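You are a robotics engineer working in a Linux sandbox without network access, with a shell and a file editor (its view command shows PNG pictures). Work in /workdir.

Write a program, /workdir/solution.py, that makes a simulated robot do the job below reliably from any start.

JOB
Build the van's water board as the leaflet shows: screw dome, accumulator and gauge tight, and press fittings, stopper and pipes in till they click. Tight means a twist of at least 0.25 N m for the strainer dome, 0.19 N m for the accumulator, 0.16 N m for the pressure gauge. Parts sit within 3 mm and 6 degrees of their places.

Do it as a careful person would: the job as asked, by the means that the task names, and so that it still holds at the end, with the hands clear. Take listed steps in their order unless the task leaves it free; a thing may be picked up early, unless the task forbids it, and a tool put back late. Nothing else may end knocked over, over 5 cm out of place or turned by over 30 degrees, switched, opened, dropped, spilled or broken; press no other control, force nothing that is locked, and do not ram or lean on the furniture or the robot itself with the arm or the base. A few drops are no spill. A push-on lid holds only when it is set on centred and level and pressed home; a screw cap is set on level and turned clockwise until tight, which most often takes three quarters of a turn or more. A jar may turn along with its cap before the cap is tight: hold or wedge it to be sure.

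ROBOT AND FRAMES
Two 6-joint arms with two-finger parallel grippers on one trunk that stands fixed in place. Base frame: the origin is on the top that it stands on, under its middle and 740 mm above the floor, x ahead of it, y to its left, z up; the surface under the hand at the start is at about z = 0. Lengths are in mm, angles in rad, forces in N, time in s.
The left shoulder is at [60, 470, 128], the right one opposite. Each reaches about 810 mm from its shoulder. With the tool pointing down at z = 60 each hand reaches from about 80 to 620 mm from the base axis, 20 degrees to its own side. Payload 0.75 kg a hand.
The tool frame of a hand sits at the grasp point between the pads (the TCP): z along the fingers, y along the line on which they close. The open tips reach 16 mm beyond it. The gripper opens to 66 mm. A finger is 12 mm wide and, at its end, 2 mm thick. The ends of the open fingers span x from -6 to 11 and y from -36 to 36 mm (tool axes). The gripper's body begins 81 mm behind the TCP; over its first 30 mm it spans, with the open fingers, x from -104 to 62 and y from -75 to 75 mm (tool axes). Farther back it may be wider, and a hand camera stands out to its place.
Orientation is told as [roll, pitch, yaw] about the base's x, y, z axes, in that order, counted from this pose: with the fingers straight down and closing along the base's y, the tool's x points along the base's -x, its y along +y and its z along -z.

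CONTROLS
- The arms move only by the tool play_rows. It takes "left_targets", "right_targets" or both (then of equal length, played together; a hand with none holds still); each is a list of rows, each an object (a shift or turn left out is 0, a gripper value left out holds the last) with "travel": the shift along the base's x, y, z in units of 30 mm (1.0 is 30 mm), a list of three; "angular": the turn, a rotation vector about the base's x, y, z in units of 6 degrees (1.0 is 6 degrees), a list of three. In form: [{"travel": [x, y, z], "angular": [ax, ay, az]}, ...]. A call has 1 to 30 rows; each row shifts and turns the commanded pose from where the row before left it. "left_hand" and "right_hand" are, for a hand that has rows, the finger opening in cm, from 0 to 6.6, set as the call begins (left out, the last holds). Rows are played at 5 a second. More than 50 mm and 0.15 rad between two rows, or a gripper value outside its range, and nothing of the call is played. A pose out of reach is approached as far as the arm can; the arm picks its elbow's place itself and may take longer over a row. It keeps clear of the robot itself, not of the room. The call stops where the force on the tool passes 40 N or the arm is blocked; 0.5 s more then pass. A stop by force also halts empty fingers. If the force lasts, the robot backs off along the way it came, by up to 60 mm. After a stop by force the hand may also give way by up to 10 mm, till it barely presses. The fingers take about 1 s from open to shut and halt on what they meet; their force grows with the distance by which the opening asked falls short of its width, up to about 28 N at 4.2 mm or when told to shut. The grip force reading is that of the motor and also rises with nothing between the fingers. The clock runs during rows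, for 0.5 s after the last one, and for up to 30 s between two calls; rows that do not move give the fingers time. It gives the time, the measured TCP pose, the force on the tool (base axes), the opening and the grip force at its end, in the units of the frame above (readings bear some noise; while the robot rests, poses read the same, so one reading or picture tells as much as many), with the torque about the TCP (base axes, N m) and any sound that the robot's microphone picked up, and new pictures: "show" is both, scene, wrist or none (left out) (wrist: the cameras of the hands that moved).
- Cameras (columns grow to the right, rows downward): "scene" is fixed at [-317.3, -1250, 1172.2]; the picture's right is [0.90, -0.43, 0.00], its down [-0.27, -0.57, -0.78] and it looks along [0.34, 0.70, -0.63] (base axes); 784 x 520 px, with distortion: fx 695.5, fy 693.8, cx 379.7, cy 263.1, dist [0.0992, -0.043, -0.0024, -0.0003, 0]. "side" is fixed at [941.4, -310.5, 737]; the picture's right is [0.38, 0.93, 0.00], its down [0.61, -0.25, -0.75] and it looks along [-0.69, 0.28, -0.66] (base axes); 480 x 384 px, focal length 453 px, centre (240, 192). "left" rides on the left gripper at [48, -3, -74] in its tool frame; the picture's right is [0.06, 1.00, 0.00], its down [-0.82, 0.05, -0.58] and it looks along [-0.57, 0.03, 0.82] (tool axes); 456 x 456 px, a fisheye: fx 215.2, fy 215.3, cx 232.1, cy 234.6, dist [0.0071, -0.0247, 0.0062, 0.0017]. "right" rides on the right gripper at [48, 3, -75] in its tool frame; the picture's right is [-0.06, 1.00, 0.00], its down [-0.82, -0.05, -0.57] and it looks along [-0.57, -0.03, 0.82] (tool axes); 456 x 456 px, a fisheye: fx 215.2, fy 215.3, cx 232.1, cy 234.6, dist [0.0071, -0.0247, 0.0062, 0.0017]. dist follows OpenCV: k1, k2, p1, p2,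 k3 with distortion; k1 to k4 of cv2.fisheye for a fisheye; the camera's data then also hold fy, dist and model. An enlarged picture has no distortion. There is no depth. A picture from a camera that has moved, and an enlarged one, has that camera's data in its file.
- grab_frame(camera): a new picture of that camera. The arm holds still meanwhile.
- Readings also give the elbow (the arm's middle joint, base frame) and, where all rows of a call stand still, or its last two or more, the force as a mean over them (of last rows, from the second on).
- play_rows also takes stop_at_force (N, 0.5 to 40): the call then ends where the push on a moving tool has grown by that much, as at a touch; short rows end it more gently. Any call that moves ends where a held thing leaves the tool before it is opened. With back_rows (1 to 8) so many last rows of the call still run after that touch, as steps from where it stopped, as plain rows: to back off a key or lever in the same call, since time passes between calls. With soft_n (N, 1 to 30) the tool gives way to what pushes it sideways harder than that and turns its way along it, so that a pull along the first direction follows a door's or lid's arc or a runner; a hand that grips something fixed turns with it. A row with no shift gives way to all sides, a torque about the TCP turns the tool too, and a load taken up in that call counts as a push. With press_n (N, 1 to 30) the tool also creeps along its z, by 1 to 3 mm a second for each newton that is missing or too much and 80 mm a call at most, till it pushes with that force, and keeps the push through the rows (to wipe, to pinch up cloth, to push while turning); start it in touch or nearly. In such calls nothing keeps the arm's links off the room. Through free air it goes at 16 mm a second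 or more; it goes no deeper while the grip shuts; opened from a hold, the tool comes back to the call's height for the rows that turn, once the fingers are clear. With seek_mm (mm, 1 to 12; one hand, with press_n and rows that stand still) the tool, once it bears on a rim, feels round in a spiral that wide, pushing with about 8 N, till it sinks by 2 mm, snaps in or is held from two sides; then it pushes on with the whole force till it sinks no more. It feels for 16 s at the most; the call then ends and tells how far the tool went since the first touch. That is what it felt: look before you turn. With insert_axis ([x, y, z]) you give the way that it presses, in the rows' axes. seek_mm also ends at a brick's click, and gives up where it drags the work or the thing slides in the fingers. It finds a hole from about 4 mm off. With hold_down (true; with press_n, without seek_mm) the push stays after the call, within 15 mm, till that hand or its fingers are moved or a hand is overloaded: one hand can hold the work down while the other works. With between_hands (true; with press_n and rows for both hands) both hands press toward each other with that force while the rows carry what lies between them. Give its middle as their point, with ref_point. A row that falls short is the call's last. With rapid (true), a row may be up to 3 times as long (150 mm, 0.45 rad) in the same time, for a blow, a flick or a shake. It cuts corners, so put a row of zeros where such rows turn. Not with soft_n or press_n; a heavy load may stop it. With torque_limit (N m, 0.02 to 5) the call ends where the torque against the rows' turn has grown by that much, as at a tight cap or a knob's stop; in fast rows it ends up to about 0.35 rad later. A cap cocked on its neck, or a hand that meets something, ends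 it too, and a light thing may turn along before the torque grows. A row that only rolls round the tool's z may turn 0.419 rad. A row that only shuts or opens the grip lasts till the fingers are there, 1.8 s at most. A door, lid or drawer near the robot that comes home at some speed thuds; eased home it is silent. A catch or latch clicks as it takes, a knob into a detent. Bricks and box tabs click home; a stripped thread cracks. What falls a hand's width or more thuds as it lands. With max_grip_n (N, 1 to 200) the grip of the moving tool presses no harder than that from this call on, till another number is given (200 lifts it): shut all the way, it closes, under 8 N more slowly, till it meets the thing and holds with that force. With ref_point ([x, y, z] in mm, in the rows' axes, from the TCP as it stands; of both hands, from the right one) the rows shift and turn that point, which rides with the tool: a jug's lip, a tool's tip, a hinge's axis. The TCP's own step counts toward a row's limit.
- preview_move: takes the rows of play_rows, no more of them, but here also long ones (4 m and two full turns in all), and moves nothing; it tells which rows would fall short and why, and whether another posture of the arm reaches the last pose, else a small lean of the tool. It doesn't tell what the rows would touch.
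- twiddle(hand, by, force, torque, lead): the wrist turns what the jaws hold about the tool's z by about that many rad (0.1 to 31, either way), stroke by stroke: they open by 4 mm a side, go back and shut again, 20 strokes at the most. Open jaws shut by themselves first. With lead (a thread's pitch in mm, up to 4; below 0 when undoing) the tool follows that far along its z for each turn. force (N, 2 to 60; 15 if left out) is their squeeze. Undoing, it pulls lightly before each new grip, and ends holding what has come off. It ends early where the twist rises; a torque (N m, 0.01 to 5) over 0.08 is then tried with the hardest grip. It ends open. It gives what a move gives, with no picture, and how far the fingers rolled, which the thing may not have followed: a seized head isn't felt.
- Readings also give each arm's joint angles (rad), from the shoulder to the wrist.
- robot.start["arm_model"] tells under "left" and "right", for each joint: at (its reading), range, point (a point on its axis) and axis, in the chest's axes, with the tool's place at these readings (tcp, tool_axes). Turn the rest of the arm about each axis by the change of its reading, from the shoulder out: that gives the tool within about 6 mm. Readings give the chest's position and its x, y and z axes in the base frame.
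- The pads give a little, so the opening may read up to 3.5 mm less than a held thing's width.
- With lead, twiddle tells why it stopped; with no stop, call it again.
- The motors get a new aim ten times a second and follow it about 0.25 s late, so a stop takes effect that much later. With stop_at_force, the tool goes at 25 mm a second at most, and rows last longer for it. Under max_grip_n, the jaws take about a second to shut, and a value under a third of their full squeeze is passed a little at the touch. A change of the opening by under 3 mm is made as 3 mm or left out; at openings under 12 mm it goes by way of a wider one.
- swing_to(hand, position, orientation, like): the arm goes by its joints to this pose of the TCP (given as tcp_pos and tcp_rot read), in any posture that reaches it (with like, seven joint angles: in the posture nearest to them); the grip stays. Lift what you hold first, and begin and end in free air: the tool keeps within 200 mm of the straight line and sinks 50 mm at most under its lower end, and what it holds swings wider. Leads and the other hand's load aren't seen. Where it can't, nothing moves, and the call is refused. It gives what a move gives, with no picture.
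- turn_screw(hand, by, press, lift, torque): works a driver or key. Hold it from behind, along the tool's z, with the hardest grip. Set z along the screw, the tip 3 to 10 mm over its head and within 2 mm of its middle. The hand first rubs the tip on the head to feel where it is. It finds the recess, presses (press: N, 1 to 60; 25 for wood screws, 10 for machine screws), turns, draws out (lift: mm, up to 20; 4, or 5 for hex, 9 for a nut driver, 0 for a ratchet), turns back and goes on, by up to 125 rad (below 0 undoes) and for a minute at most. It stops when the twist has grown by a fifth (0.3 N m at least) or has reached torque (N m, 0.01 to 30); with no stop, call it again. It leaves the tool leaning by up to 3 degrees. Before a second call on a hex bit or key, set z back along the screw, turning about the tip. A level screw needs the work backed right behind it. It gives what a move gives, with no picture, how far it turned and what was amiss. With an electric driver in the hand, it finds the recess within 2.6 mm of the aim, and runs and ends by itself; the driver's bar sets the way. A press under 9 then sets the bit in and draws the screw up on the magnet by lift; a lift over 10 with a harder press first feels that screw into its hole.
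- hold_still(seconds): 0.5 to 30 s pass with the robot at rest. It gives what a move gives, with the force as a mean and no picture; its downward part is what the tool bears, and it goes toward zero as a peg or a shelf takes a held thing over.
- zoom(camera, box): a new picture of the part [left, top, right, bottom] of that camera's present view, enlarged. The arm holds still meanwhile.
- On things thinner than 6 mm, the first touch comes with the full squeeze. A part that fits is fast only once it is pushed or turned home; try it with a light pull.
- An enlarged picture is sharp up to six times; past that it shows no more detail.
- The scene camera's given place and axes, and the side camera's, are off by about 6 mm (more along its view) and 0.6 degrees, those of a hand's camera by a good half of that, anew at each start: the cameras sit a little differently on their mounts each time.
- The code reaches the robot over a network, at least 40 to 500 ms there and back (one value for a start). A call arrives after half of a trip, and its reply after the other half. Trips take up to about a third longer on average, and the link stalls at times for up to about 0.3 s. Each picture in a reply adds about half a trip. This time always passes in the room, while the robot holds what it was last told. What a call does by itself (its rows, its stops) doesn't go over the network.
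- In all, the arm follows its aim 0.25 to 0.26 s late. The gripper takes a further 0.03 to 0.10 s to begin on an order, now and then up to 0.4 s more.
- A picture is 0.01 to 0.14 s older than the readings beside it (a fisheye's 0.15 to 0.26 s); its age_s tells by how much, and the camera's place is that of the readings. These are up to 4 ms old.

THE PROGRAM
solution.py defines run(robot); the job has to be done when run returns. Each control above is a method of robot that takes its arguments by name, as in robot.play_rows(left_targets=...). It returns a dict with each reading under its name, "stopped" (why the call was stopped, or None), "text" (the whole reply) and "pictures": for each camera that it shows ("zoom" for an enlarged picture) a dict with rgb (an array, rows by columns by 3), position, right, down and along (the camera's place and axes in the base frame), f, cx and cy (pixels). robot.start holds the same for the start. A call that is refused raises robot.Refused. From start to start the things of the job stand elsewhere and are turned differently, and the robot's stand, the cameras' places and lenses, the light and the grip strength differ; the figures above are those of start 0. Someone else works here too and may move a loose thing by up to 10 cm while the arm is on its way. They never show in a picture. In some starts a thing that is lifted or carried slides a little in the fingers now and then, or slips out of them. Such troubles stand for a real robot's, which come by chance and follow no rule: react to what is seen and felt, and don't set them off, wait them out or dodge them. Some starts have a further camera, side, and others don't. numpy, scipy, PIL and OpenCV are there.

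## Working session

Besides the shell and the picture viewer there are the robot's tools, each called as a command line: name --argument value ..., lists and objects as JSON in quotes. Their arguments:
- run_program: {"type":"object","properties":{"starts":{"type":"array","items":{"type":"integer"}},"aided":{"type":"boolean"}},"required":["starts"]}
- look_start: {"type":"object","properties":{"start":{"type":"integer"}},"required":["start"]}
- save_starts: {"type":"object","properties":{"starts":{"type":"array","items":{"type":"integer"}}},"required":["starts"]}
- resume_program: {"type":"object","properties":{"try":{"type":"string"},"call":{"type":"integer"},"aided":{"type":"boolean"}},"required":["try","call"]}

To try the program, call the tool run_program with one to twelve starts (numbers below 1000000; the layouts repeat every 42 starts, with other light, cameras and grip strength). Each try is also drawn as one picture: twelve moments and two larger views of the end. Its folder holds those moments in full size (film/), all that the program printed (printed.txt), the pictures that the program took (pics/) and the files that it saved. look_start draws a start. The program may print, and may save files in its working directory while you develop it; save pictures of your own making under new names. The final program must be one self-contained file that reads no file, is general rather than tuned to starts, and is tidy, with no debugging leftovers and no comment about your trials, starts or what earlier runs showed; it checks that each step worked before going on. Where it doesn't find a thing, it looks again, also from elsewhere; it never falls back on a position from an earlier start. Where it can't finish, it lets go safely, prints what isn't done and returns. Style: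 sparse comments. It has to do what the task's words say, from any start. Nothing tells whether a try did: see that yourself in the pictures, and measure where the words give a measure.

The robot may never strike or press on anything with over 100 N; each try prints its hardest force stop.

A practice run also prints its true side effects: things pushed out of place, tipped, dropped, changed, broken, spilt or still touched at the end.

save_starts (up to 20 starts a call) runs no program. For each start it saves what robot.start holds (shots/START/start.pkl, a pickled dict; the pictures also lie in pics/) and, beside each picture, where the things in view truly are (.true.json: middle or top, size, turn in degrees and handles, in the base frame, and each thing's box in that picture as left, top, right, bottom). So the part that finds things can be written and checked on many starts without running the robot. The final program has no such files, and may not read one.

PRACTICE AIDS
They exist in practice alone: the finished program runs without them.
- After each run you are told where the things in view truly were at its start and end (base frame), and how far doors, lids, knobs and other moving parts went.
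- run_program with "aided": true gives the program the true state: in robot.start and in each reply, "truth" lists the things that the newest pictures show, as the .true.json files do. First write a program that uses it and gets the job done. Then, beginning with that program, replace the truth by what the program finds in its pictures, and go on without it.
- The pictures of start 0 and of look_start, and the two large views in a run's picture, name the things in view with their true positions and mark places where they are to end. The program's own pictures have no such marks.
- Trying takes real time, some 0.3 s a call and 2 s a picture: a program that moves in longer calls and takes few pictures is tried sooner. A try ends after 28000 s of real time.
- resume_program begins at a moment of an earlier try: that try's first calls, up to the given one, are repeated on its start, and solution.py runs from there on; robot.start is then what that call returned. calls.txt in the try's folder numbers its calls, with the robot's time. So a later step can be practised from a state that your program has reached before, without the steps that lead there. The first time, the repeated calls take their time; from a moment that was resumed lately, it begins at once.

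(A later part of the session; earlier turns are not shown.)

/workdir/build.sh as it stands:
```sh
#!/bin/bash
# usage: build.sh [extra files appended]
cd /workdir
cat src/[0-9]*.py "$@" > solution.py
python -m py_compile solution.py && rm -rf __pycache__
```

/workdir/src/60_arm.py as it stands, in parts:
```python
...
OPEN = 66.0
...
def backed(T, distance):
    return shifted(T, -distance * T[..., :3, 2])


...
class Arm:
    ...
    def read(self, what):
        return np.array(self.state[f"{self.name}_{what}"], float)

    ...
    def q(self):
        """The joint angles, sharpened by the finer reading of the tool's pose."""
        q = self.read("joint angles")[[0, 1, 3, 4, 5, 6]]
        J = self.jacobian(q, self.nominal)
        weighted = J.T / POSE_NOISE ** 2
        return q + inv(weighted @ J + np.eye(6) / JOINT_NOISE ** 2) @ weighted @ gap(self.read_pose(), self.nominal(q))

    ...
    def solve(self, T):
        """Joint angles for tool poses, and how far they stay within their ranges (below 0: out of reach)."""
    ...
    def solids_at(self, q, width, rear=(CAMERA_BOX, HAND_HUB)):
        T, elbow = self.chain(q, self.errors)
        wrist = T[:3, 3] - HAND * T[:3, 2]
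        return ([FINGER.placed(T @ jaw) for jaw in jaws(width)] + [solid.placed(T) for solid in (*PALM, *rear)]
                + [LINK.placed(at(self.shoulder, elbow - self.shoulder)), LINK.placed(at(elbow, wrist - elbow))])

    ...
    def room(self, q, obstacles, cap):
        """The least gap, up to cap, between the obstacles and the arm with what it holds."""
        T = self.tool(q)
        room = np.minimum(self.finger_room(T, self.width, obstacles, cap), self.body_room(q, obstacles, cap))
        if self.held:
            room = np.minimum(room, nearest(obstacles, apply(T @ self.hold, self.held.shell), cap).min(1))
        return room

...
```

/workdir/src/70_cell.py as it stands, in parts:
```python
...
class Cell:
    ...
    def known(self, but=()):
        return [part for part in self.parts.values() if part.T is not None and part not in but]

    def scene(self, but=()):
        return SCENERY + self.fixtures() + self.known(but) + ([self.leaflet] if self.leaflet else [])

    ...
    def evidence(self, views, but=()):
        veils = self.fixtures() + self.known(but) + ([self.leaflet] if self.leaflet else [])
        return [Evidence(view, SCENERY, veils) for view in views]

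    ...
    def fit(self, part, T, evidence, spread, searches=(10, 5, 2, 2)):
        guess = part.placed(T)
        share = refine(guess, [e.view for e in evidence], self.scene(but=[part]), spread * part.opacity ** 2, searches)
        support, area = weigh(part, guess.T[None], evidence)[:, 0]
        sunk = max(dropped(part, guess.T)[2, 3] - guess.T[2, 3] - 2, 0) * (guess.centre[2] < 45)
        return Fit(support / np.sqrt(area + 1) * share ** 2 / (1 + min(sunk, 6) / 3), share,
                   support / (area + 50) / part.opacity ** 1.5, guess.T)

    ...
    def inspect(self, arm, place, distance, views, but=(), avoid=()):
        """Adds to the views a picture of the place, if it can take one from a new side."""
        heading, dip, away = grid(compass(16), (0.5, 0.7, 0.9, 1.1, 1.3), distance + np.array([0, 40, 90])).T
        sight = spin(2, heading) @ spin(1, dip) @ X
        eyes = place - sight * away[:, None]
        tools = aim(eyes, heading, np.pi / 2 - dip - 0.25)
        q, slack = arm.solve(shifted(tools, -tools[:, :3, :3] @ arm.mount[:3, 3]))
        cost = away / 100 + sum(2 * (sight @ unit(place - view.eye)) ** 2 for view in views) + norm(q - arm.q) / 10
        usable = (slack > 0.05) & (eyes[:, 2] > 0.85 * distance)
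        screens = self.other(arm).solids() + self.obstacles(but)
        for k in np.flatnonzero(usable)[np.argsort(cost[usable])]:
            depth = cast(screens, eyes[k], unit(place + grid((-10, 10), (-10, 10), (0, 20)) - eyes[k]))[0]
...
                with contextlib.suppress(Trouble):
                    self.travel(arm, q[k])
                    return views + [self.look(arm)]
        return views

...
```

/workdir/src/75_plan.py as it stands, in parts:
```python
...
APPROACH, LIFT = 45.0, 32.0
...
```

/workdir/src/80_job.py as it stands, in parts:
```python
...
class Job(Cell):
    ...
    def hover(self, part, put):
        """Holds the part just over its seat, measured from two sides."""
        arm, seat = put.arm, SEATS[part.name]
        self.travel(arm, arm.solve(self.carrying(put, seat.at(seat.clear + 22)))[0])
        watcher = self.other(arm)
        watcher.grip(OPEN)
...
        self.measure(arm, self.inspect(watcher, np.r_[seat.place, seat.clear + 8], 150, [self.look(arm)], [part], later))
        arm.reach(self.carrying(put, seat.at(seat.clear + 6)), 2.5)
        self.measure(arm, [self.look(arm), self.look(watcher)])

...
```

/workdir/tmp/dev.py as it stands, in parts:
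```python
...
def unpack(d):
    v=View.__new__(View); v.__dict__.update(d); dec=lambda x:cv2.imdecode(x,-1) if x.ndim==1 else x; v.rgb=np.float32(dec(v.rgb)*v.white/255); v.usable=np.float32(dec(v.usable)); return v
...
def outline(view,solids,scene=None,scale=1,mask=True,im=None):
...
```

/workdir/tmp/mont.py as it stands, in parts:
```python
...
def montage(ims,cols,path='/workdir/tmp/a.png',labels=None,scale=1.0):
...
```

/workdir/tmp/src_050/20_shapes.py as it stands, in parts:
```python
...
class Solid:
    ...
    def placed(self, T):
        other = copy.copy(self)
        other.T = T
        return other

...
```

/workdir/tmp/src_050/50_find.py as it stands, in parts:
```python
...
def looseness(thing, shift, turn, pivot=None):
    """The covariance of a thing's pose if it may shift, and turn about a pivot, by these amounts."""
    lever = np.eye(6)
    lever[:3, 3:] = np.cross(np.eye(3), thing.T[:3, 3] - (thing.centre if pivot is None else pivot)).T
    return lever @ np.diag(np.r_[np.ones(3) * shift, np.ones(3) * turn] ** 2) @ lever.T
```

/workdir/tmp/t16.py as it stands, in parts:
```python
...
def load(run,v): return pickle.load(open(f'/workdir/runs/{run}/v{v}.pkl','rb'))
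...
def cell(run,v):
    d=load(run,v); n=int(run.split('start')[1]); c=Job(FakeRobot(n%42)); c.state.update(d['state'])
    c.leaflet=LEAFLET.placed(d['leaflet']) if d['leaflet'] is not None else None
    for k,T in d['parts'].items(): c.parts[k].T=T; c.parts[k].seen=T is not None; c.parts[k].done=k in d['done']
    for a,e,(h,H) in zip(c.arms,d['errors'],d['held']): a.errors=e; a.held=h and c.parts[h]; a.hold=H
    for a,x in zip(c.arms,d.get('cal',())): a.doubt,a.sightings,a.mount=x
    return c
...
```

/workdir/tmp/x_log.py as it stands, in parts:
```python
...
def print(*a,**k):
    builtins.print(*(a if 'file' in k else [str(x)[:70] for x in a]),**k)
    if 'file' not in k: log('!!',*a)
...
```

```bash
cd /workdir; python - <<'E'
def sub(p,*pairs):
    s=open(p).read()
    for a,b in pairs:
        assert s.count(a)==1,(p,a,s.count(a))
        s=s.replace(a,b)
    open(p,'w').write(s)
sub('src/70_cell.py',
('''        obstacles = [*screens, *self.known(), *avoid]
''',''),
('''            if (depth > away[k] - 25).mean() > 0.7 and arm.room(q[k:k + 1], obstacles, 25)[0] > 22:
''','''            if ((depth > away[k] - 25).mean() > 0.7 and arm.room(q[k:k + 1], screens + self.known(), 25)[0] > 22
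                    and arm.room(q[k:k + 1], avoid, 15)[0] > 12):
'''))
sub('src/80_job.py',
('''        later = [solid for T in (put.tool, backed(put.tool, APPROACH)) for solid in arm.solids_at(arm.solve(T)[0], OPEN)]
''','''        later = [solid for way in (0, APPROACH) for solid in arm.solids_at(arm.solve(backed(put.tool, way))[0], put.opening)]
'''))
E
grep -n "def nearest" -A14 src/20_shapes.py; cd tmp; sed -i 's/\[0\],OPEN)/[0],min(arm.width+18,66))/' t65.py; python t65.py 0 > o0.txt & python t65.py 1 > o1.txt; wait; cat o0.txt o1.txt
```

```text
166:def nearest(solids, P, cap):
167-    """The distance from each point to the nearest solid, as far as it is under cap."""
168-    flat = P.reshape(-1, 3)
169-    x, y, z = np.ascontiguousarray(flat.T)
170-    distance = np.full(len(flat), float(cap))
171-    lowest, highest = np.array([(v.min(), v.max()) for v in (x, y, z)]).T
172-    for solid in solids:
173-        corners = apply(solid.T, solid.points)
174-        low, high = corners.min(0) - cap, corners.max(0) + cap
175-        if (low < highest).all() and (high > lowest).all():
176-            near = np.flatnonzero((z < high[2]) & (z > low[2]) & (x > low[0]) & (x < high[0])
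177-                                  & (y > low[1]) & (y < high[1]))
178-            local = (flat[near] - solid.T[:3, 3]) @ solid.T[:3, :3]
179-            distance[near] = np.minimum(distance[near], solid.distance(local))
180-    return distance.reshape(P.shape[:-1])
034_start102 blue pipe [(184, 70, 194), (234, 85, 218)]
034_start78 accumulator [(195, 68, 156), (245, 72, 180)]
034_start78 blue fitting [(146, 91, 135), (186, 93, 185)]
034_start80 dome [(240, 79, 219), (240, 75, 219)]
034_start83 blue pipe [(190, 70, 194), (240, 87, 218)]
84
034_start68 blue pipe [(191, 72, 199), (241, 87, 223)]
034_start77 accumulator [(196, 58, 157), (246, 72, 181)]
034_start77 blue pipe [(187, 58, 197), (187, 56, 197)]
034_start77 green pipe [(187, 56, 197), (187, 51, 197)]
034_start77 red pipe [(187, 47, 197), (237, 54, 221)]
034_start79 dome [(239, 82, 218), (239, 78, 218)]
034_start79 blue pipe [(188, 71, 194), (238, 88, 218)]
034_start87 dome [(241, 81, 219), (241, 77, 219)]
034_start87 accumulator [(191, 59, 154), (241, 74, 178)]
036_start1031 accumulator [(194, 58, 158), (244, 74, 182)]
84
```

```bash
cd /workdir; ./build.sh; cp solution.py tmp/sol_052.py; rm -rf tmp/src_052; cp -r src tmp/src_052; ./build.sh tmp/x_log.py; df -h . | tail -1
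```

```text
/dev/vda        252G   12G   70G  15% /
```

run_program --starts '[2036,2044,3003,3009,3012,3016,3019,3022,3023,3024,3034,3038]'

```text
start 2036: the program ran to its end; ended at 1512 s after 827 calls; force stops 0; side effects: none; picture: runs/052_start2036/film.png
truly, at the start (base frame, mm): dome seal middle [325.0, 280.0, 19.0], turned -90.0 degrees; strainer screen middle [168.0, 72.0, 15.0], turned -90.0 degrees; strainer dome middle [320.0, 386.0, 34.0], turned -34.0 degrees; accumulator middle [580.0, 320.0, 27.0], turned -166.0 degrees; pressure gauge middle [243.0, 403.0, 32.0], turned 78.0 degrees; check fitting middle [167.0, -285.0, 13.0], turned -66.0 degrees; pipe tail middle [380.0, -270.0, 49.0], turned -90.0 degrees; check fitting middle [205.0, -261.0, 21.0], turned -103.0 degrees; pipe tail middle [380.0, -340.0, 49.0], turned -90.0 degrees; check fitting middle [316.0, -165.0, 21.0], turned -75.0 degrees; pipe tail middle [380.0, -200.0, 49.0], turned -90.0 degrees; port stopper middle [442.0, -245.0, 20.0], turned -32.0 degrees; manifold plate middle [340.0, 30.0, 36.0], turned -90.0 degrees; water kit board middle [330.0, 30.0, 15.0], turned -90.0 degrees; water board leaflet middle [605.0, -3.0, 133.0], turned -90.0 degrees
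truly, at the end (base frame, mm): dome seal middle [381.0, 139.0, 51.0], turned -18.0 degrees; strainer screen middle [382.0, 139.0, 73.0], turned 116.0 degrees; strainer dome middle [382.0, 138.0, 78.0], turned -38.0 degrees; accumulator middle [382.0, 30.0, 107.0], turned 68.0 degrees; pressure gauge middle [382.0, -75.0, 66.0], turned 136.0 degrees; check fitting middle [294.0, 139.0, 67.0], turned 105.0 degrees; pipe tail middle [294.0, 139.0, 119.0], turned -121.0 degrees; check fitting middle [294.0, 67.0, 67.0], turned -159.0 degrees; pipe tail middle [294.0, 67.0, 119.0], turned -147.0 degrees; check fitting middle [294.0, -5.0, 67.0], turned 175.0 degrees; pipe tail middle [294.0, -5.0, 119.0], turned -17.0 degrees; port stopper middle [294.0, -77.0, 55.0], turned -106.0 degrees; orange t-shirt middle [398.0, -707.0, 32.0], its own corners (two of the hem, then the upper outer ends) [[337.0, -711.0, 2.0], [390.0, -705.0, 1.0], [431.0, -808.0, 1.0], [347.0, -632.0, 1.0]], the middle of its top edge [481.0, -716.0, 3.0], 18% lying open
blue fitting: the arm fell short
The water board is built.

start 2044: the program ran to its end; ended at 1518 s after 863 calls; force stops 0; side effects: none; picture: runs/052_start2044/film.png
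truly, at the start (base frame, mm): dome seal middle [325.0, 230.0, 19.0], turned -90.0 degrees; strainer screen middle [414.0, 389.0, 31.0], turned -159.0 degrees; strainer dome middle [325.0, 385.0, 34.0], turned 102.0 degrees; accumulator middle [201.0, 354.0, 36.0], turned 102.0 degrees; pressure gauge middle [569.0, 255.0, 17.0], turned -42.0 degrees; check fitting middle [425.0, -413.0, 21.0], turned -18.0 degrees; pipe tail middle [380.0, -320.0, 49.0], turned -90.0 degrees; check fitting middle [217.0, -425.0, 21.0], turned 159.0 degrees; pipe tail middle [380.0, -390.0, 49.0], turned -90.0 degrees; check fitting middle [359.0, -426.0, 21.0], turned 111.0 degrees; pipe tail middle [380.0, -250.0, 49.0], turned -90.0 degrees; port stopper middle [209.0, -214.0, 20.0], turned 6.0 degrees; manifold plate middle [340.0, -20.0, 36.0], turned -90.0 degrees; water kit board middle [330.0, -20.0, 15.0], turned -90.0 degrees; water board leaflet middle [601.0, -136.0, 133.0], turned -92.0 degrees
truly, at the end (base frame, mm): dome seal middle [381.0, 88.0, 51.0], turned -12.0 degrees; strainer screen middle [382.0, 87.0, 73.0], turned -97.0 degrees; strainer dome middle [382.0, 87.0, 78.0], turned 98.0 degrees; accumulator middle [382.0, -21.0, 107.0], turned -157.0 degrees; pressure gauge middle [381.0, -126.0, 66.0], turned 75.0 degrees; check fitting middle [294.0, 88.0, 67.0], turned 172.0 degrees; pipe tail middle [294.0, 88.0, 119.0], turned -131.0 degrees; check fitting middle [294.0, 16.0, 67.0], turned -156.0 degrees; pipe tail middle [294.0, 16.0, 119.0], turned -170.0 degrees; check fitting middle [294.0, -56.0, 67.0], turned -148.0 degrees; pipe tail middle [294.0, -56.0, 119.0], turned 138.0 degrees; port stopper middle [293.0, -128.0, 55.0], turned -75.0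 degrees; orange t-shirt middle [398.0, -757.0, 32.0], its own corners (two of the hem, then the upper outer ends) [[337.0, -761.0, 2.0], [390.0, -755.0, 1.0], [431.0, -858.0, 1.0], [347.0, -682.0, 1.0]], the middle of its top edge [481.0, -766.0, 3.0], 18% lying open
The water board is built.

start 3003: the program ran to its end; ended at 1745 s after 804 calls; force stops 0; side effects: none; picture: runs/052_start3003/film.png
truly, at the start (base frame, mm): dome seal middle [325.0, 230.0, 19.0], turned -90.0 degrees; strainer screen middle [462.0, 299.0, 31.0], turned -103.0 degrees; strainer dome middle [197.0, 38.0, 34.0], turned 12.0 degrees; accumulator middle [311.0, 337.0, 36.0], turned 114.0 degrees; pressure gauge middle [193.0, 157.0, 32.0], turned 9.0 degrees; check fitting middle [207.0, -107.0, 21.0], turned -60.0 degrees; pipe tail middle [380.0, -320.0, 49.0], turned -90.0 degrees; check fitting middle [460.0, -488.0, 12.0], turned 140.0 degrees; pipe tail middle [380.0, -390.0, 49.0], turned -90.0 degrees; check fitting middle [427.0, -257.0, 21.0], turned -43.0 degrees; pipe tail middle [380.0, -250.0, 49.0], turned -90.0 degrees; port stopper middle [323.0, -420.0, 20.0], turned -153.0 degrees; manifold plate middle [340.0, -20.0, 36.0], turned -90.0 degrees; water kit board middle [330.0, -20.0, 15.0], turned -90.0 degrees; water board leaflet middle [592.0, -65.0, 133.0], turned -90.0 degrees
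truly, at the end (base frame, mm): dome seal middle [381.0, 87.0, 51.0], turned -48.0 degrees; strainer screen middle [381.0, 87.0, 73.0], turned -89.0 degrees; strainer dome middle [381.0, 88.0, 78.0], turned -10.0 degrees; accumulator middle [381.0, -20.0, 107.0], turned -173.0 degrees; pressure gauge middle [381.0, -125.0, 66.0], turned 26.0 degrees; check fitting middle [293.0, 88.0, 67.0], turned 171.0 degrees; pipe tail middle [293.0, 88.0, 119.0], turned -140.0 degrees; check fitting middle [293.0, 16.0, 67.0], turned 36.0 degrees; pipe tail middle [293.0, 16.0, 119.0], turned -159.0 degrees; check fitting middle [293.0, -56.0, 67.0], turned -157.0 degrees; pipe tail middle [293.0, -56.0, 119.0], turned 168.0 degrees; port stopper middle [293.0, -128.0, 55.0], turned -77.0 degrees; orange t-shirt middle [398.0, -757.0, 32.0], its own corners (two of the hem, then the upper outer ends) [[337.0, -761.0, 2.0], [390.0, -755.0, 1.0], [431.0, -858.0, 1.0], [347.0, -682.0, 1.0]], the middle of its top edge [481.0, -766.0, 3.0], 18% lying open
The water board is built.

start 3009: the program ran to its end; ended at 2061 s after 905 calls; force stops 0; side effects: none; picture: runs/052_start3009/film.png
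truly, at the start (base frame, mm): dome seal middle [325.0, 230.0, 19.0], turned -90.0 degrees; strainer screen middle [276.0, 387.0, 31.0], turned -79.0 degrees; strainer dome middle [176.0, 202.0, 31.0], turned -78.0 degrees; accumulator middle [210.0, 308.0, 36.0], turned -169.0 degrees; pressure gauge middle [270.0, 187.0, 32.0], turned -17.0 degrees; check fitting middle [177.0, -126.0, 18.0], turned -141.0 degrees; pipe tail middle [380.0, -320.0, 49.0], turned -90.0 degrees; check fitting middle [307.0, -304.0, 21.0], turned -157.0 degrees; pipe tail middle [380.0, -390.0, 49.0], turned -90.0 degrees; check fitting middle [518.0, -409.0, 12.0], turned 134.0 degrees; pipe tail middle [380.0, -250.0, 49.0], turned -90.0 degrees; port stopper middle [476.0, -302.0, 14.0], turned 43.0 degrees; manifold plate middle [340.0, -20.0, 36.0], turned -90.0 degrees; water kit board middle [330.0, -20.0, 15.0], turned -90.0 degrees; water board leaflet middle [599.0, 1.0, 133.0], turned -90.0 degrees
truly, at the end (base frame, mm): dome seal middle [382.0, 88.0, 51.0], turned -12.0 degrees; strainer screen middle [381.0, 88.0, 73.0], turned -163.0 degrees; strainer dome middle [382.0, 88.0, 78.0], turned 82.0 degrees; accumulator middle [382.0, -20.0, 107.0], turned 173.0 degrees; pressure gauge middle [381.0, -125.0, 66.0], turned 20.0 degrees; check fitting middle [294.0, 88.0, 67.0], turned 165.0 degrees; pipe tail middle [294.0, 88.0, 119.0], turned 58.0 degrees; check fitting middle [294.0, 16.0, 67.0], turned 18.0 degrees; pipe tail middle [294.0, 16.0, 119.0], turned -156.0 degrees; check fitting middle [294.0, -56.0, 67.0], turned 106.0 degrees; pipe tail middle [294.0, -56.0, 119.0], turned -173.0 degrees; port stopper middle [293.0, -128.0, 55.0], turned -105.0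 degrees; orange t-shirt middle [398.0, -757.0, 32.0], its own corners (two of the hem, then the upper outer ends) [[337.0, -761.0, 2.0], [390.0, -755.0, 1.0], [431.0, -858.0, 1.0], [347.0, -682.0, 1.0]], the middle of its top edge [481.0, -766.0, 3.0], 18% lying open
truly, parts that move: label printer cover turns from 0 (shut) to 110 (open) degrees: -0 at the start, -0 to -0 on the way, -0 at the end
green fitting: it is not where it was
The water board is built.

start 3012: the program ran to its end; ended at 1685 s after 847 calls; force stops 0; side effects: none; picture: runs/052_start3012/film.png
truly, at the start (base frame, mm): dome seal middle [325.0, 230.0, 19.0], turned -90.0 degrees; strainer screen middle [499.0, 219.0, 15.0], turned -89.0 degrees; strainer dome middle [180.0, 332.0, 32.0], turned -167.0 degrees; accumulator middle [220.0, 206.0, 36.0], turned 64.0 degrees; pressure gauge middle [303.0, 398.0, 32.0], turned -58.0 degrees; check fitting middle [208.0, -251.0, 21.0], turned -155.0 degrees; pipe tail middle [380.0, -320.0, 49.0], turned -90.0 degrees; check fitting middle [289.0, -441.0, 21.0], turned 151.0 degrees; pipe tail middle [380.0, -390.0, 49.0], turned -90.0 degrees; check fitting middle [446.0, -441.0, 21.0], turned -130.0 degrees; pipe tail middle [380.0, -250.0, 49.0], turned -90.0 degrees; port stopper middle [458.0, -251.0, 20.0], turned -159.0 degrees; manifold plate middle [340.0, -20.0, 36.0], turned -90.0 degrees; water kit board middle [330.0, -20.0, 15.0], turned -90.0 degrees; water board leaflet middle [596.0, -53.0, 133.0], turned -91.0 degrees
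truly, at the end (base frame, mm): dome seal middle [381.0, 88.0, 51.0], turned -13.0 degrees; strainer screen middle [381.0, 88.0, 73.0], turned 17.0 degrees; strainer dome middle [382.0, 88.0, 78.0], turned -68.0 degrees; accumulator middle [382.0, -20.0, 107.0], turned 171.0 degrees; pressure gauge middle [382.0, -125.0, 66.0], turned 3.0 degrees; check fitting middle [294.0, 88.0, 67.0], turned -71.0 degrees; pipe tail middle [294.0, 88.0, 119.0], turned -146.0 degrees; check fitting middle [294.0, 16.0, 67.0], turned -134.0 degrees; pipe tail middle [294.0, 16.0, 119.0], turned -149.0 degrees; check fitting middle [294.0, -56.0, 67.0], turned 177.0 degrees; pipe tail middle [294.0, -56.0, 119.0], turned -146.0 degrees; port stopper middle [294.0, -128.0, 55.0], turned -104.0 degrees; orange t-shirt middle [398.0, -757.0, 32.0], its own corners (two of the hem, then the upper outer ends) [[337.0, -761.0, 2.0], [390.0, -755.0, 1.0], [431.0, -858.0, 1.0], [347.0, -682.0, 1.0]], the middle of its top edge [481.0, -766.0, 3.0], 18% lying open
truly, parts that move: label printer cover turns from 0 (shut) to 110 (open) degrees: -0 at the start, -0 to -0 on the way, -0 at the end
green fitting: it is not where it was
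The water board is built.

start 3016: the program ran to its end; ended at 1725 s after 906 calls; force stops 0; side effects: none; picture: runs/052_start3016/film.png
truly, at the start (base frame, mm): dome seal middle [325.0, 230.0, 19.0], turned -90.0 degrees; strainer screen middle [294.0, 394.0, 31.0], turned -55.0 degrees; strainer dome middle [220.0, 310.0, 34.0], turned 37.0 degrees; accumulator middle [616.0, 285.0, 27.0], turned -178.0 degrees; pressure gauge middle [370.0, 389.0, 32.0], turned 29.0 degrees; check fitting middle [214.0, -401.0, 21.0], turned -152.0 degrees; pipe tail middle [380.0, -320.0, 49.0], turned -90.0 degrees; check fitting middle [197.0, -205.0, 21.0], turned -74.0 degrees; pipe tail middle [380.0, -390.0, 49.0], turned -90.0 degrees; check fitting middle [327.0, -281.0, 21.0], turned -93.0 degrees; pipe tail middle [380.0, -250.0, 49.0], turned -90.0 degrees; port stopper middle [337.0, -381.0, 20.0], turned -113.0 degrees; manifold plate middle [340.0, -20.0, 36.0], turned -90.0 degrees; water kit board middle [330.0, -20.0, 15.0], turned -90.0 degrees; water board leaflet middle [603.0, -39.0, 133.0], turned -93.0 degrees
truly, at the end (base frame, mm): dome seal middle [381.0, 89.0, 51.0], turned 93.0 degrees; strainer screen middle [381.0, 88.0, 73.0], turned -175.0 degrees; strainer dome middle [381.0, 88.0, 78.0], turned 32.0 degrees; accumulator middle [381.0, -20.0, 107.0], turned 173.0 degrees; pressure gauge middle [381.0, -125.0, 66.0], turned 123.0 degrees; check fitting middle [293.0, 88.0, 67.0], turned -165.0 degrees; pipe tail middle [293.0, 88.0, 119.0], turned -133.0 degrees; check fitting middle [293.0, 16.0, 67.0], turned -135.0 degrees; pipe tail middle [293.0, 16.0, 119.0], turned -158.0 degrees; check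 fitting middle [293.0, -56.0, 67.0], turned -166.0 degrees; pipe tail middle [293.0, -56.0, 119.0], turned -54.0 degrees; port stopper middle [293.0, -128.0, 55.0], turned 128.0 degrees; orange t-shirt middle [398.0, -757.0, 32.0], its own corners (two of the hem, then the upper outer ends) [[337.0, -761.0, 2.0], [390.0, -755.0, 1.0], [431.0, -858.0, 1.0], [347.0, -682.0, 1.0]], the middle of its top edge [481.0, -766.0, 3.0], 18% lying open
gauge: it is not where it was
green fitting: it is not where it was
The water board is built.

start 3019: the program ran to its end; ended at 2354 s after 1099 calls; force stops 0; side effects: none; picture: runs/052_start3019/film.png
truly, at the start (base frame, mm): dome seal middle [325.0, 230.0, 19.0], turned -90.0 degrees; strainer screen middle [202.0, 379.0, 31.0], turned -55.0 degrees; strainer dome middle [244.0, 225.0, 34.0], turned -85.0 degrees; accumulator middle [410.0, 230.0, 81.0], turned -90.0 degrees; pressure gauge middle [199.0, 152.0, 32.0], turned -105.0 degrees; check fitting middle [200.0, -240.0, 21.0], turned -111.0 degrees; pipe tail middle [380.0, -320.0, 49.0], turned -90.0 degrees; check fitting middle [464.0, -244.0, 21.0], turned -4.0 degrees; pipe tail middle [380.0, -390.0, 49.0], turned -90.0 degrees; check fitting middle [464.0, -407.0, 21.0], turned 125.0 degrees; pipe tail middle [380.0, -250.0, 49.0], turned -90.0 degrees; port stopper middle [512.0, -360.0, 11.0], turned -15.0 degrees; manifold plate middle [340.0, -20.0, 36.0], turned -90.0 degrees; water kit board middle [330.0, -20.0, 15.0], turned -90.0 degrees; water board leaflet middle [610.0, -21.0, 133.0], turned -90.0 degrees
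truly, at the end (base frame, mm): dome seal middle [381.0, 89.0, 51.0], turned -73.0 degrees; strainer screen middle [381.0, 88.0, 73.0], turned 160.0 degrees; strainer dome middle [381.0, 88.0, 78.0], turned -87.0 degrees; accumulator middle [381.0, -20.0, 107.0], turned 20.0 degrees; pressure gauge middle [381.0, -125.0, 66.0], turned -88.0 degrees; check fitting middle [293.0, 88.0, 67.0], turned -91.0 degrees; pipe tail middle [293.0, 88.0, 119.0], turned -152.0 degrees; check fitting middle [293.0, 16.0, 67.0], turned -155.0 degrees; pipe tail middle [293.0, 16.0, 119.0], turned -142.0 degrees; check fitting middle [293.0, -56.0, 67.0], turned 166.0 degrees; pipe tail middle [293.0, -56.0, 119.0], turned 163.0 degrees; port stopper middle [293.0, -128.0, 55.0], turned -15.0 degrees; orange t-shirt middle [399.0, -757.0, 32.0], its own corners (two of the hem, then the upper outer ends) [[337.0, -761.0, 2.0], [390.0, -755.0, 1.0], [432.0, -858.0, 1.0], [348.0, -682.0, 1.0]], the middle of its top edge [481.0, -766.0, 3.0], 18% lying open
truly, parts that move: label printer cover turns from 0 (shut) to 110 (open) degrees: -0 at the start, -0 to -0 on the way, -0 at the end
accumulator: it is not where it was
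accumulator: it is not where it was
accumulator: it does not show in the hand
accumulator: it does not show in the hand
The water board is built.

start 3022: the program ran to its end; ended at 1540 s after 817 calls; force stops 0; side effects: none; picture: runs/052_start3022/film.png
truly, at the start (base frame, mm): dome seal middle [325.0, 230.0, 19.0], turned -90.0 degrees; strainer screen middle [198.0, 314.0, 31.0], turned 114.0 degrees; strainer dome middle [342.0, 319.0, 34.0], turned -117.0 degrees; accumulator middle [196.0, 61.0, 36.0], turned -87.0 degrees; pressure gauge middle [498.0, 280.0, 16.0], turned 81.0 degrees; check fitting middle [441.0, -255.0, 21.0], turned 96.0 degrees; pipe tail middle [380.0, -320.0, 49.0], turned -90.0 degrees; check fitting middle [317.0, -265.0, 21.0], turned -43.0 degrees; pipe tail middle [380.0, -390.0, 49.0], turned -90.0 degrees; check fitting middle [450.0, -347.0, 21.0], turned -11.0 degrees; pipe tail middle [380.0, -250.0, 49.0], turned -90.0 degrees; port stopper middle [202.0, -152.0, 20.0], turned 144.0 degrees; manifold plate middle [340.0, -20.0, 36.0], turned -90.0 degrees; water kit board middle [330.0, -20.0, 15.0], turned -90.0 degrees; water board leaflet middle [598.0, -1.0, 133.0], turned -87.0 degrees
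truly, at the end (base frame, mm): dome seal middle [380.0, 88.0, 51.0], turned 87.0 degrees; strainer screen middle [381.0, 88.0, 73.0], turned 139.0 degrees; strainer dome middle [381.0, 88.0, 78.0], turned -121.0 degrees; accumulator middle [381.0, -20.0, 107.0], turned -173.0 degrees; pressure gauge middle [381.0, -125.0, 66.0], turned 43.0 degrees; check fitting middle [293.0, 88.0, 67.0], turned -144.0 degrees; pipe tail middle [293.0, 88.0, 119.0], turned -149.0 degrees; check fitting middle [293.0, 16.0, 67.0], turned -170.0 degrees; pipe tail middle [293.0, 16.0, 119.0], turned -147.0 degrees; check fitting middle [293.0, -56.0, 67.0], turned 174.0 degrees; pipe tail middle [293.0, -56.0, 119.0], turned 163.0 degrees; port stopper middle [293.0, -128.0, 55.0], turned -96.0 degrees; orange t-shirt middle [398.0, -757.0, 32.0], its own corners (two of the hem, then the upper outer ends) [[337.0, -761.0, 2.0], [390.0, -755.0, 1.0], [431.0, -858.0, 1.0], [347.0, -682.0, 1.0]], the middle of its top edge [481.0, -766.0, 3.0], 18% lying open
truly, parts that move: label printer cover turns from 0 (shut) to 110 (open) degrees: -0 at the start, -0 to -0 on the way, -0 at the end
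The water board is built.

start 3023: the program ran to its end; ended at 1527 s after 827 calls; force stops 0; side effects: none; picture: runs/052_start3023/film.png
truly, at the start (base frame, mm): dome seal middle [325.0, 230.0, 19.0], turned -90.0 degrees; strainer screen middle [204.0, -4.0, 31.0], turned 21.0 degrees; strainer dome middle [303.0, 395.0, 34.0], turned -12.0 degrees; accumulator middle [240.0, 302.0, 36.0], turned -25.0 degrees; pressure gauge middle [203.0, 105.0, 32.0], turned 125.0 degrees; check fitting middle [209.0, -136.0, 21.0], turned -123.0 degrees; pipe tail middle [380.0, -320.0, 49.0], turned -90.0 degrees; check fitting middle [196.0, -227.0, 21.0], turned 61.0 degrees; pipe tail middle [380.0, -390.0, 49.0], turned -90.0 degrees; check fitting middle [243.0, -442.0, 21.0], turned 51.0 degrees; pipe tail middle [380.0, -250.0, 49.0], turned -90.0 degrees; port stopper middle [450.0, -392.0, 20.0], turned 22.0 degrees; manifold plate middle [340.0, -20.0, 36.0], turned -90.0 degrees; water kit board middle [330.0, -20.0, 15.0], turned -90.0 degrees; water board leaflet middle [588.0, -73.0, 133.0], turned -92.0 degrees
truly, at the end (base frame, mm): dome seal middle [382.0, 88.0, 51.0], turned -17.0 degrees; strainer screen middle [382.0, 88.0, 73.0], turned 163.0 degrees; strainer dome middle [382.0, 88.0, 78.0], turned -15.0 degrees; accumulator middle [382.0, -20.0, 107.0], turned -173.0 degrees; pressure gauge middle [382.0, -125.0, 66.0], turned 143.0 degrees; check fitting middle [294.0, 88.0, 67.0], turned 172.0 degrees; pipe tail middle [294.0, 88.0, 119.0], turned 43.0 degrees; check fitting middle [294.0, 16.0, 67.0], turned -179.0 degrees; pipe tail middle [294.0, 16.0, 119.0], turned -154.0 degrees; check fitting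 middle [294.0, -56.0, 67.0], turned -163.0 degrees; pipe tail middle [294.0, -56.0, 119.0], turned 162.0 degrees; port stopper middle [294.0, -128.0, 55.0], turned -103.0 degrees; orange t-shirt middle [398.0, -757.0, 32.0], its own corners (two of the hem, then the upper outer ends) [[337.0, -761.0, 2.0], [390.0, -755.0, 1.0], [431.0, -858.0, 1.0], [347.0, -682.0, 1.0]], the middle of its top edge [481.0, -766.0, 3.0], 18% lying open
The water board is built.

start 3024: the program ran to its end; ended at 1879 s after 889 calls; force stops 0; side effects: none; picture: runs/052_start3024/film.png
truly, at the start (base frame, mm): dome seal middle [325.0, 230.0, 19.0], turned -90.0 degrees; strainer screen middle [199.0, -32.0, 31.0], turned 141.0 degrees; strainer dome middle [327.0, 314.0, 34.0], turned -34.0 degrees; accumulator middle [241.0, 249.0, 36.0], turned -14.0 degrees; pressure gauge middle [336.0, 420.0, 23.0], turned -108.0 degrees; check fitting middle [441.0, -384.0, 21.0], turned -84.0 degrees; pipe tail middle [380.0, -320.0, 49.0], turned -90.0 degrees; check fitting middle [331.0, -408.0, 21.0], turned -161.0 degrees; pipe tail middle [380.0, -390.0, 49.0], turned -90.0 degrees; check fitting middle [304.0, -247.0, 21.0], turned 148.0 degrees; pipe tail middle [380.0, -250.0, 49.0], turned -90.0 degrees; port stopper middle [180.0, -413.0, 13.0], turned 103.0 degrees; manifold plate middle [340.0, -20.0, 36.0], turned -90.0 degrees; water kit board middle [330.0, -20.0, 15.0], turned -90.0 degrees; water board leaflet middle [607.0, 32.0, 133.0], turned -89.0 degrees
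truly, at the end (base frame, mm): dome seal middle [382.0, 88.0, 51.0], turned 100.0 degrees; strainer screen middle [381.0, 88.0, 73.0], turned 169.0 degrees; strainer dome middle [381.0, 88.0, 78.0], turned -67.0 degrees; accumulator middle [381.0, -20.0, 107.0], turned 173.0 degrees; pressure gauge middle [382.0, -125.0, 66.0], turned -25.0 degrees; check fitting middle [293.0, 88.0, 67.0], turned 135.0 degrees; pipe tail middle [293.0, 88.0, 119.0], turned -146.0 degrees; check fitting middle [293.0, 16.0, 67.0], turned -115.0 degrees; pipe tail middle [293.0, 16.0, 119.0], turned 65.0 degrees; check fitting middle [293.0, -56.0, 67.0], turned 119.0 degrees; pipe tail middle [293.0, -56.0, 119.0], turned 163.0 degrees; port stopper middle [294.0, -128.0, 55.0], turned 48.0 degrees; orange t-shirt middle [399.0, -757.0, 32.0], its own corners (two of the hem, then the upper outer ends) [[337.0, -761.0, 2.0], [390.0, -755.0, 1.0], [432.0, -858.0, 1.0], [348.0, -682.0, 1.0]], the middle of its top edge [481.0, -766.0, 3.0], 18% lying open
truly, parts that move: label printer cover turns from 0 (shut) to 110 (open) degrees: -0 at the start, -0 to -0 on the way, -0 at the end
seal: the fingers do not get round it
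The water board is built.

start 3034: the program ran to its end; ended at 1694 s after 901 calls; force stops 0; side effects: none; picture: runs/052_start3034/film.png
truly, at the start (base frame, mm): dome seal middle [325.0, 230.0, 19.0], turned -90.0 degrees; strainer screen middle [217.0, 183.0, 31.0], turned 16.0 degrees; strainer dome middle [285.0, 399.0, 34.0], turned 98.0 degrees; accumulator middle [410.0, 230.0, 81.0], turned -90.0 degrees; pressure gauge middle [194.0, 311.0, 32.0], turned 113.0 degrees; check fitting middle [296.0, -216.0, 21.0], turned 10.0 degrees; pipe tail middle [380.0, -320.0, 49.0], turned -90.0 degrees; check fitting middle [465.0, -345.0, 21.0], turned 69.0 degrees; pipe tail middle [380.0, -390.0, 49.0], turned -90.0 degrees; check fitting middle [416.0, -322.0, 21.0], turned -12.0 degrees; pipe tail middle [380.0, -250.0, 49.0], turned -90.0 degrees; port stopper middle [214.0, -2.0, 20.0], turned -19.0 degrees; manifold plate middle [340.0, -20.0, 36.0], turned -90.0 degrees; water kit board middle [330.0, -20.0, 15.0], turned -90.0 degrees; water board leaflet middle [598.0, -27.0, 133.0], turned -91.0 degrees
truly, at the end (base frame, mm): dome seal middle [381.0, 87.0, 51.0], turned -95.0 degrees; strainer screen middle [382.0, 88.0, 73.0], turned 170.0 degrees; strainer dome middle [381.0, 88.0, 78.0], turned 94.0 degrees; accumulator middle [381.0, -20.0, 107.0], turned -39.0 degrees; pressure gauge middle [381.0, -125.0, 66.0], turned 67.0 degrees; check fitting middle [293.0, 88.0, 67.0], turned 164.0 degrees; pipe tail middle [293.0, 88.0, 119.0], turned -142.0 degrees; check fitting middle [293.0, 16.0, 67.0], turned -135.0 degrees; pipe tail middle [293.0, 16.0, 119.0], turned -151.0 degrees; check fitting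 middle [293.0, -56.0, 67.0], turned -136.0 degrees; pipe tail middle [293.0, -56.0, 119.0], turned 170.0 degrees; port stopper middle [293.0, -128.0, 55.0], turned -21.0 degrees; orange t-shirt middle [398.0, -757.0, 32.0], its own corners (two of the hem, then the upper outer ends) [[337.0, -761.0, 2.0], [390.0, -755.0, 1.0], [431.0, -858.0, 1.0], [347.0, -682.0, 1.0]], the middle of its top edge [481.0, -766.0, 3.0], 18% lying open
accumulator: it is not where it was
The water board is built.

start 3038: the program ran to its end; ended at 1606 s after 941 calls; force stops 0; side effects: none; picture: runs/052_start3038/film.png
truly, at the start (base frame, mm): dome seal middle [325.0, 230.0, 19.0], turned -90.0 degrees; strainer screen middle [202.0, -10.0, 31.0], turned 171.0 degrees; strainer dome middle [231.0, 242.0, 34.0], turned 34.0 degrees; accumulator middle [586.0, 263.0, 27.0], turned 171.0 degrees; pressure gauge middle [233.0, 353.0, 32.0], turned -155.0 degrees; check fitting middle [439.0, -352.0, 21.0], turned 76.0 degrees; pipe tail middle [380.0, -320.0, 49.0], turned -90.0 degrees; check fitting middle [310.0, -358.0, 21.0], turned -3.0 degrees; pipe tail middle [380.0, -390.0, 49.0], turned -90.0 degrees; check fitting middle [211.0, -383.0, 21.0], turned -95.0 degrees; pipe tail middle [380.0, -250.0, 49.0], turned -90.0 degrees; port stopper middle [202.0, -124.0, 20.0], turned -2.0 degrees; manifold plate middle [340.0, -20.0, 36.0], turned -90.0 degrees; water kit board middle [330.0, -20.0, 15.0], turned -90.0 degrees; water board leaflet middle [595.0, -138.0, 133.0], turned -89.0 degrees
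truly, at the end (base frame, mm): dome seal middle [381.0, 88.0, 51.0], turned 106.0 degrees; strainer screen middle [381.0, 88.0, 73.0], turned -56.0 degrees; strainer dome middle [382.0, 87.0, 78.0], turned 31.0 degrees; accumulator middle [381.0, -21.0, 107.0], turned 37.0 degrees; pressure gauge middle [381.0, -126.0, 66.0], turned 146.0 degrees; check fitting middle [294.0, 88.0, 67.0], turned -136.0 degrees; pipe tail middle [294.0, 88.0, 119.0], turned 48.0 degrees; check fitting middle [293.0, 16.0, 67.0], turned -141.0 degrees; pipe tail middle [293.0, 16.0, 119.0], turned -148.0 degrees; check fitting middle [293.0, -56.0, 67.0], turned -133.0 degrees; pipe tail middle [293.0, -56.0, 119.0], turned 139.0 degrees; port stopper middle [293.0, -128.0, 55.0], turned -114.0 degrees; orange t-shirt middle [398.0, -757.0, 32.0], its own corners (two of the hem, then the upper outer ends) [[337.0, -761.0, 2.0], [390.0, -755.0, 1.0], [431.0, -858.0, 1.0], [347.0, -682.0, 1.0]], the middle of its top edge [481.0, -766.0, 3.0], 18% lying open
The water board is built.
```

```bash
cd /workdir; ./build.sh; awk "/^INSTALL accu/,/^SCREW accu/" runs/052_start3019/dbg.txt | grep -v "^  #\|press\|^  look" | cut -c1-150 | head -50; echo; awk "/^INSTALL accu/,/^HOVER accu/" runs/052_start3034/dbg.txt | grep -v "^  #\|press\|^  look" | cut -c1-150 | head -12
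```

```text
INSTALL accumulator
PICK accumulator left tilt 9.7 at 68.0 open 66.0 [409.7 249.5 16.2] [.00 .00 1.0]
 UNSEEN accumulator [12.4 .40 .79]
!! accumulator: it is not where it was
SEARCH accumulator
 seen accumulator [410.1 249.7 80.4] [.00 .01 1.0] moved [.16 .03 -.35] [50.2 .62 1.3] [4.1 .21 .92]
PICK accumulator left tilt 10.3 at 68.0 open 66.0 [409.8 249.4 15.9] [.00 .01 1.0]
 UNSEEN accumulator [14.6 .39 .98]
!! accumulator: it is not where it was
SEARCH accumulator
 seen accumulator [410.2 249.8 80.6] [-.00 -.01 1.0] moved [.16 .03 .18] [71.9 .63 1.5] [20.7 .33 1.6]
PICK accumulator left tilt 20.4 at 68.0 open 66.0 [410.3 250.3 16.1] [-.00 -.01 1.0]
 seen accumulator [410.6 249.8 81.8] [-.01 -.00 1.0] moved [.35 -.02 1.2] [56.8 .63 1.8]
HOVER accumulator left tilt 20.0 at 68.0 open 66.0 [382.0 .00 49.5] [.00 .00 1.0]
!! accumulator: it does not show in the hand
SET_DOWN accumulator left tilt 20.4 at 66.8 open 66.0 [411.5 249.8 17.3] [-.01 -.00 1.0]
 hold [74] [5.5 .34 .83] [1.6 .11 1.2] [.00 .00 .00 .00 .00 .00]
 seen accumulator [409.6 250.1 82.0] [-.01 -.00 1.0] moved [-.34 .48 .03] [44.7 .57 1.8]
PICK accumulator left tilt 19.3 at 68.0 open 66.0 [410.5 250.3 17.6] [-.01 -.00 1.0]
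 seen accumulator [409.5 249.6 82.2] [-.01 -.00 1.0] moved [-.10 -.45 .14] [30.9 .49 1.7]
HOVER accumulator left tilt 20.0 at 68.0 open 66.0 [382.0 .00 49.5] [.00 .00 1.0]
!! accumulator: it does not show in the hand
SET_DOWN accumulator left tilt 19.3 at 67.9 open 66.0 [410.4 249.6 17.7] [-.01 -.00 1.0]
 hold [79] [7.4 .31 1.1] [.10 .04 .65] [.00 .00 .00 .00 .00 .00]
 seen accumulator [410.6 250.2 82.2] [-.01 .01 1.0] moved [.25 -.26 -.23] [41.0 .56 1.7]
PICK accumulator left tilt 19.3 at 68.0 open 66.0 [411.5 249.9 17.8] [-.01 .01 1.0]
 seen accumulator [411.2 250.3 82.1] [.00 .01 1.0] moved [.61 .01 -.15] [16.8 .42 .91]
HOVER accumulator left tilt 20.0 at 68.0 open 66.0 [382.0 .00 49.5] [.00 .00 1.0]
 hold [82, 83] [40.5 .53 1.1] [.95 -.30 1.7 .46 1.2 -.19]
 hold [84, 85] [35.5 .51 1.1] [-.26 -.16 -.26 .02 -.30 -.01]
CHECK accumulator
 seen accumulator [381.8 .64 113.9] [-.01 -.01 1.0] moved [-.17 -.23 -.26] [33.3 .52 1.1] [33.2 .52 1.1]
SCREW accumulator

INSTALL accumulator
PICK accumulator left tilt 9.5 at 68.0 open 66.0 [410.5 250.4 16.6] [-.01 -.01 1.0]
 UNSEEN accumulator [17.1 .40 1.1]
!! accumulator: it is not where it was
SEARCH accumulator
 seen accumulator [410.1 249.6 80.8] [-.00 .01 1.0] moved [.13 -.30 -.28] [69.9 .64 1.5] [9.9 .27 1.1]
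PICK accumulator left tilt 9.8 at 68.0 open 66.0 [410.2 249.3 16.3] [-.00 .01 1.0]
 seen accumulator [409.5 249.2 81.6] [-.00 -.01 1.0] moved [-.54 -.41 .76] [16.7 .42 .94]
HOVER accumulator left tilt 10.0 at 68.0 open 66.0 [382.0 .00 49.5] [.00 .00 1.0]
```

```bash
cd /workdir; awk "/^HOVER accu/,/^SET_DOWN|^CHECK/" runs/052_start3019/dbg.txt | cut -c1-110 | head -24; grep -h -A1 "^PICK accu" runs/052_start3019/dbg.txt | head -0; grep -n "UNSEEN accu" -B1 runs/052_start3019/dbg.txt | cut -c1-80; cd tmp; cat > t66.py <<'E'
from t16 import *
ims=[]
for k in map(int,sys.argv[3:]):
    c=cell(sys.argv[1],k); v=unpack(load(sys.argv[1],k)['view']); p=c.parts[sys.argv[2]]
    f=c.fit(p,p.T,c.evidence([v],but=[p]),looseness(p,2,.03)); print(k,np.array(f[:3]))
    q=p.placed(f.T); ims.append(outline(v,[q],c.scene(but=[p])+[q]))
montage(ims,3)
E
python t66.py 052_start3019 accumulator 63 72 73
```

```text
HOVER accumulator left tilt 20.0 at 68.0 open 66.0 [382.0 .00 49.5] [.00 .00 1.0]
  #457 t980 l27 tip [380.4 -1.4 81.4] [-.00 -.01] F [0 0 0] w 54.6 32.6
  look72 l .92 [-.34 -.26 -.13]
  #459 t986 r17 [438.8 -55.1 141.0] 46.9 F [-14 -7 -2]
  look73 r .83 [-.95 -.38 .42]
!! accumulator: it does not show in the hand
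  #461 t989 l5 tip [378.7 2.1 106.1] [.01 -.02] F [-9 14 -8] w 54.6 32.3
SET_DOWN accumulator left tilt 20.4 at 66.8 open 66.0 [411.5 249.8 17.3] [-.01 -.00 1.0]
HOVER accumulator left tilt 20.0 at 68.0 open 66.0 [382.0 .00 49.5] [.00 .00 1.0]
  #479 t1033 l31 tip [380.8 -2.3 80.1] [-.00 .01] F [1 -2 0] w 53.8 32.6
  look77 l .95 [-.03 -.11 -.30]
  #481 t1038 r14 [383.5 -80.5 138.1] 46.9 F [2 0 3]
  look78 r .89 [.35 -.37 .04]
!! accumulator: it does not show in the hand
  #483 t1041 l5 tip [378.3 1.3 107.0] [.01 -.01] F [-7 15 -6] w 53.8 33.6
SET_DOWN accumulator left tilt 19.3 at 67.9 open 66.0 [410.4 249.6 17.7] [-.01 -.00 1.0]
HOVER accumulator left tilt 20.0 at 68.0 open 66.0 [382.0 .00 49.5] [.00 .00 1.0]
  #501 t1088 l23 tip [381.3 -.43 78.0] [-.01 -.01] F [-4 6 -3] w 54.6 32.5
  look82 l .86 [-.06 -.14 -.28]
  #503 t1092 r13 [432.1 -113.6 161.5] 46.7 F [-9 -4 -1]
  look83 r .85 [-.20 .05 .07]
 hold [82, 83] [40.5 .53 1.1] [.95 -.30 1.7 .46 1.2 -.19]
  #505 t1095 l3 tip [381.8 2.6 55.0] [.01 -.01] F [9 -13 -1] w 54.6 32.6
  #506 t1096 l2 tip [381.1 .03 58.5] [.01 -.00] F [1 -1 -6] w 54.6 32.2
560-  look63 l .90 [-.27 -.07 -.00]
561: UNSEEN accumulator [12.4 .40 .79]
--
575-  look67 l .89 [-.15 .03 -.05]
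576: UNSEEN accumulator [14.6 .39 .98]
63 [12.57  0.4   0.77]
72 [5.98 0.27 1.31]
73 [9.66 0.62 0.63]
```

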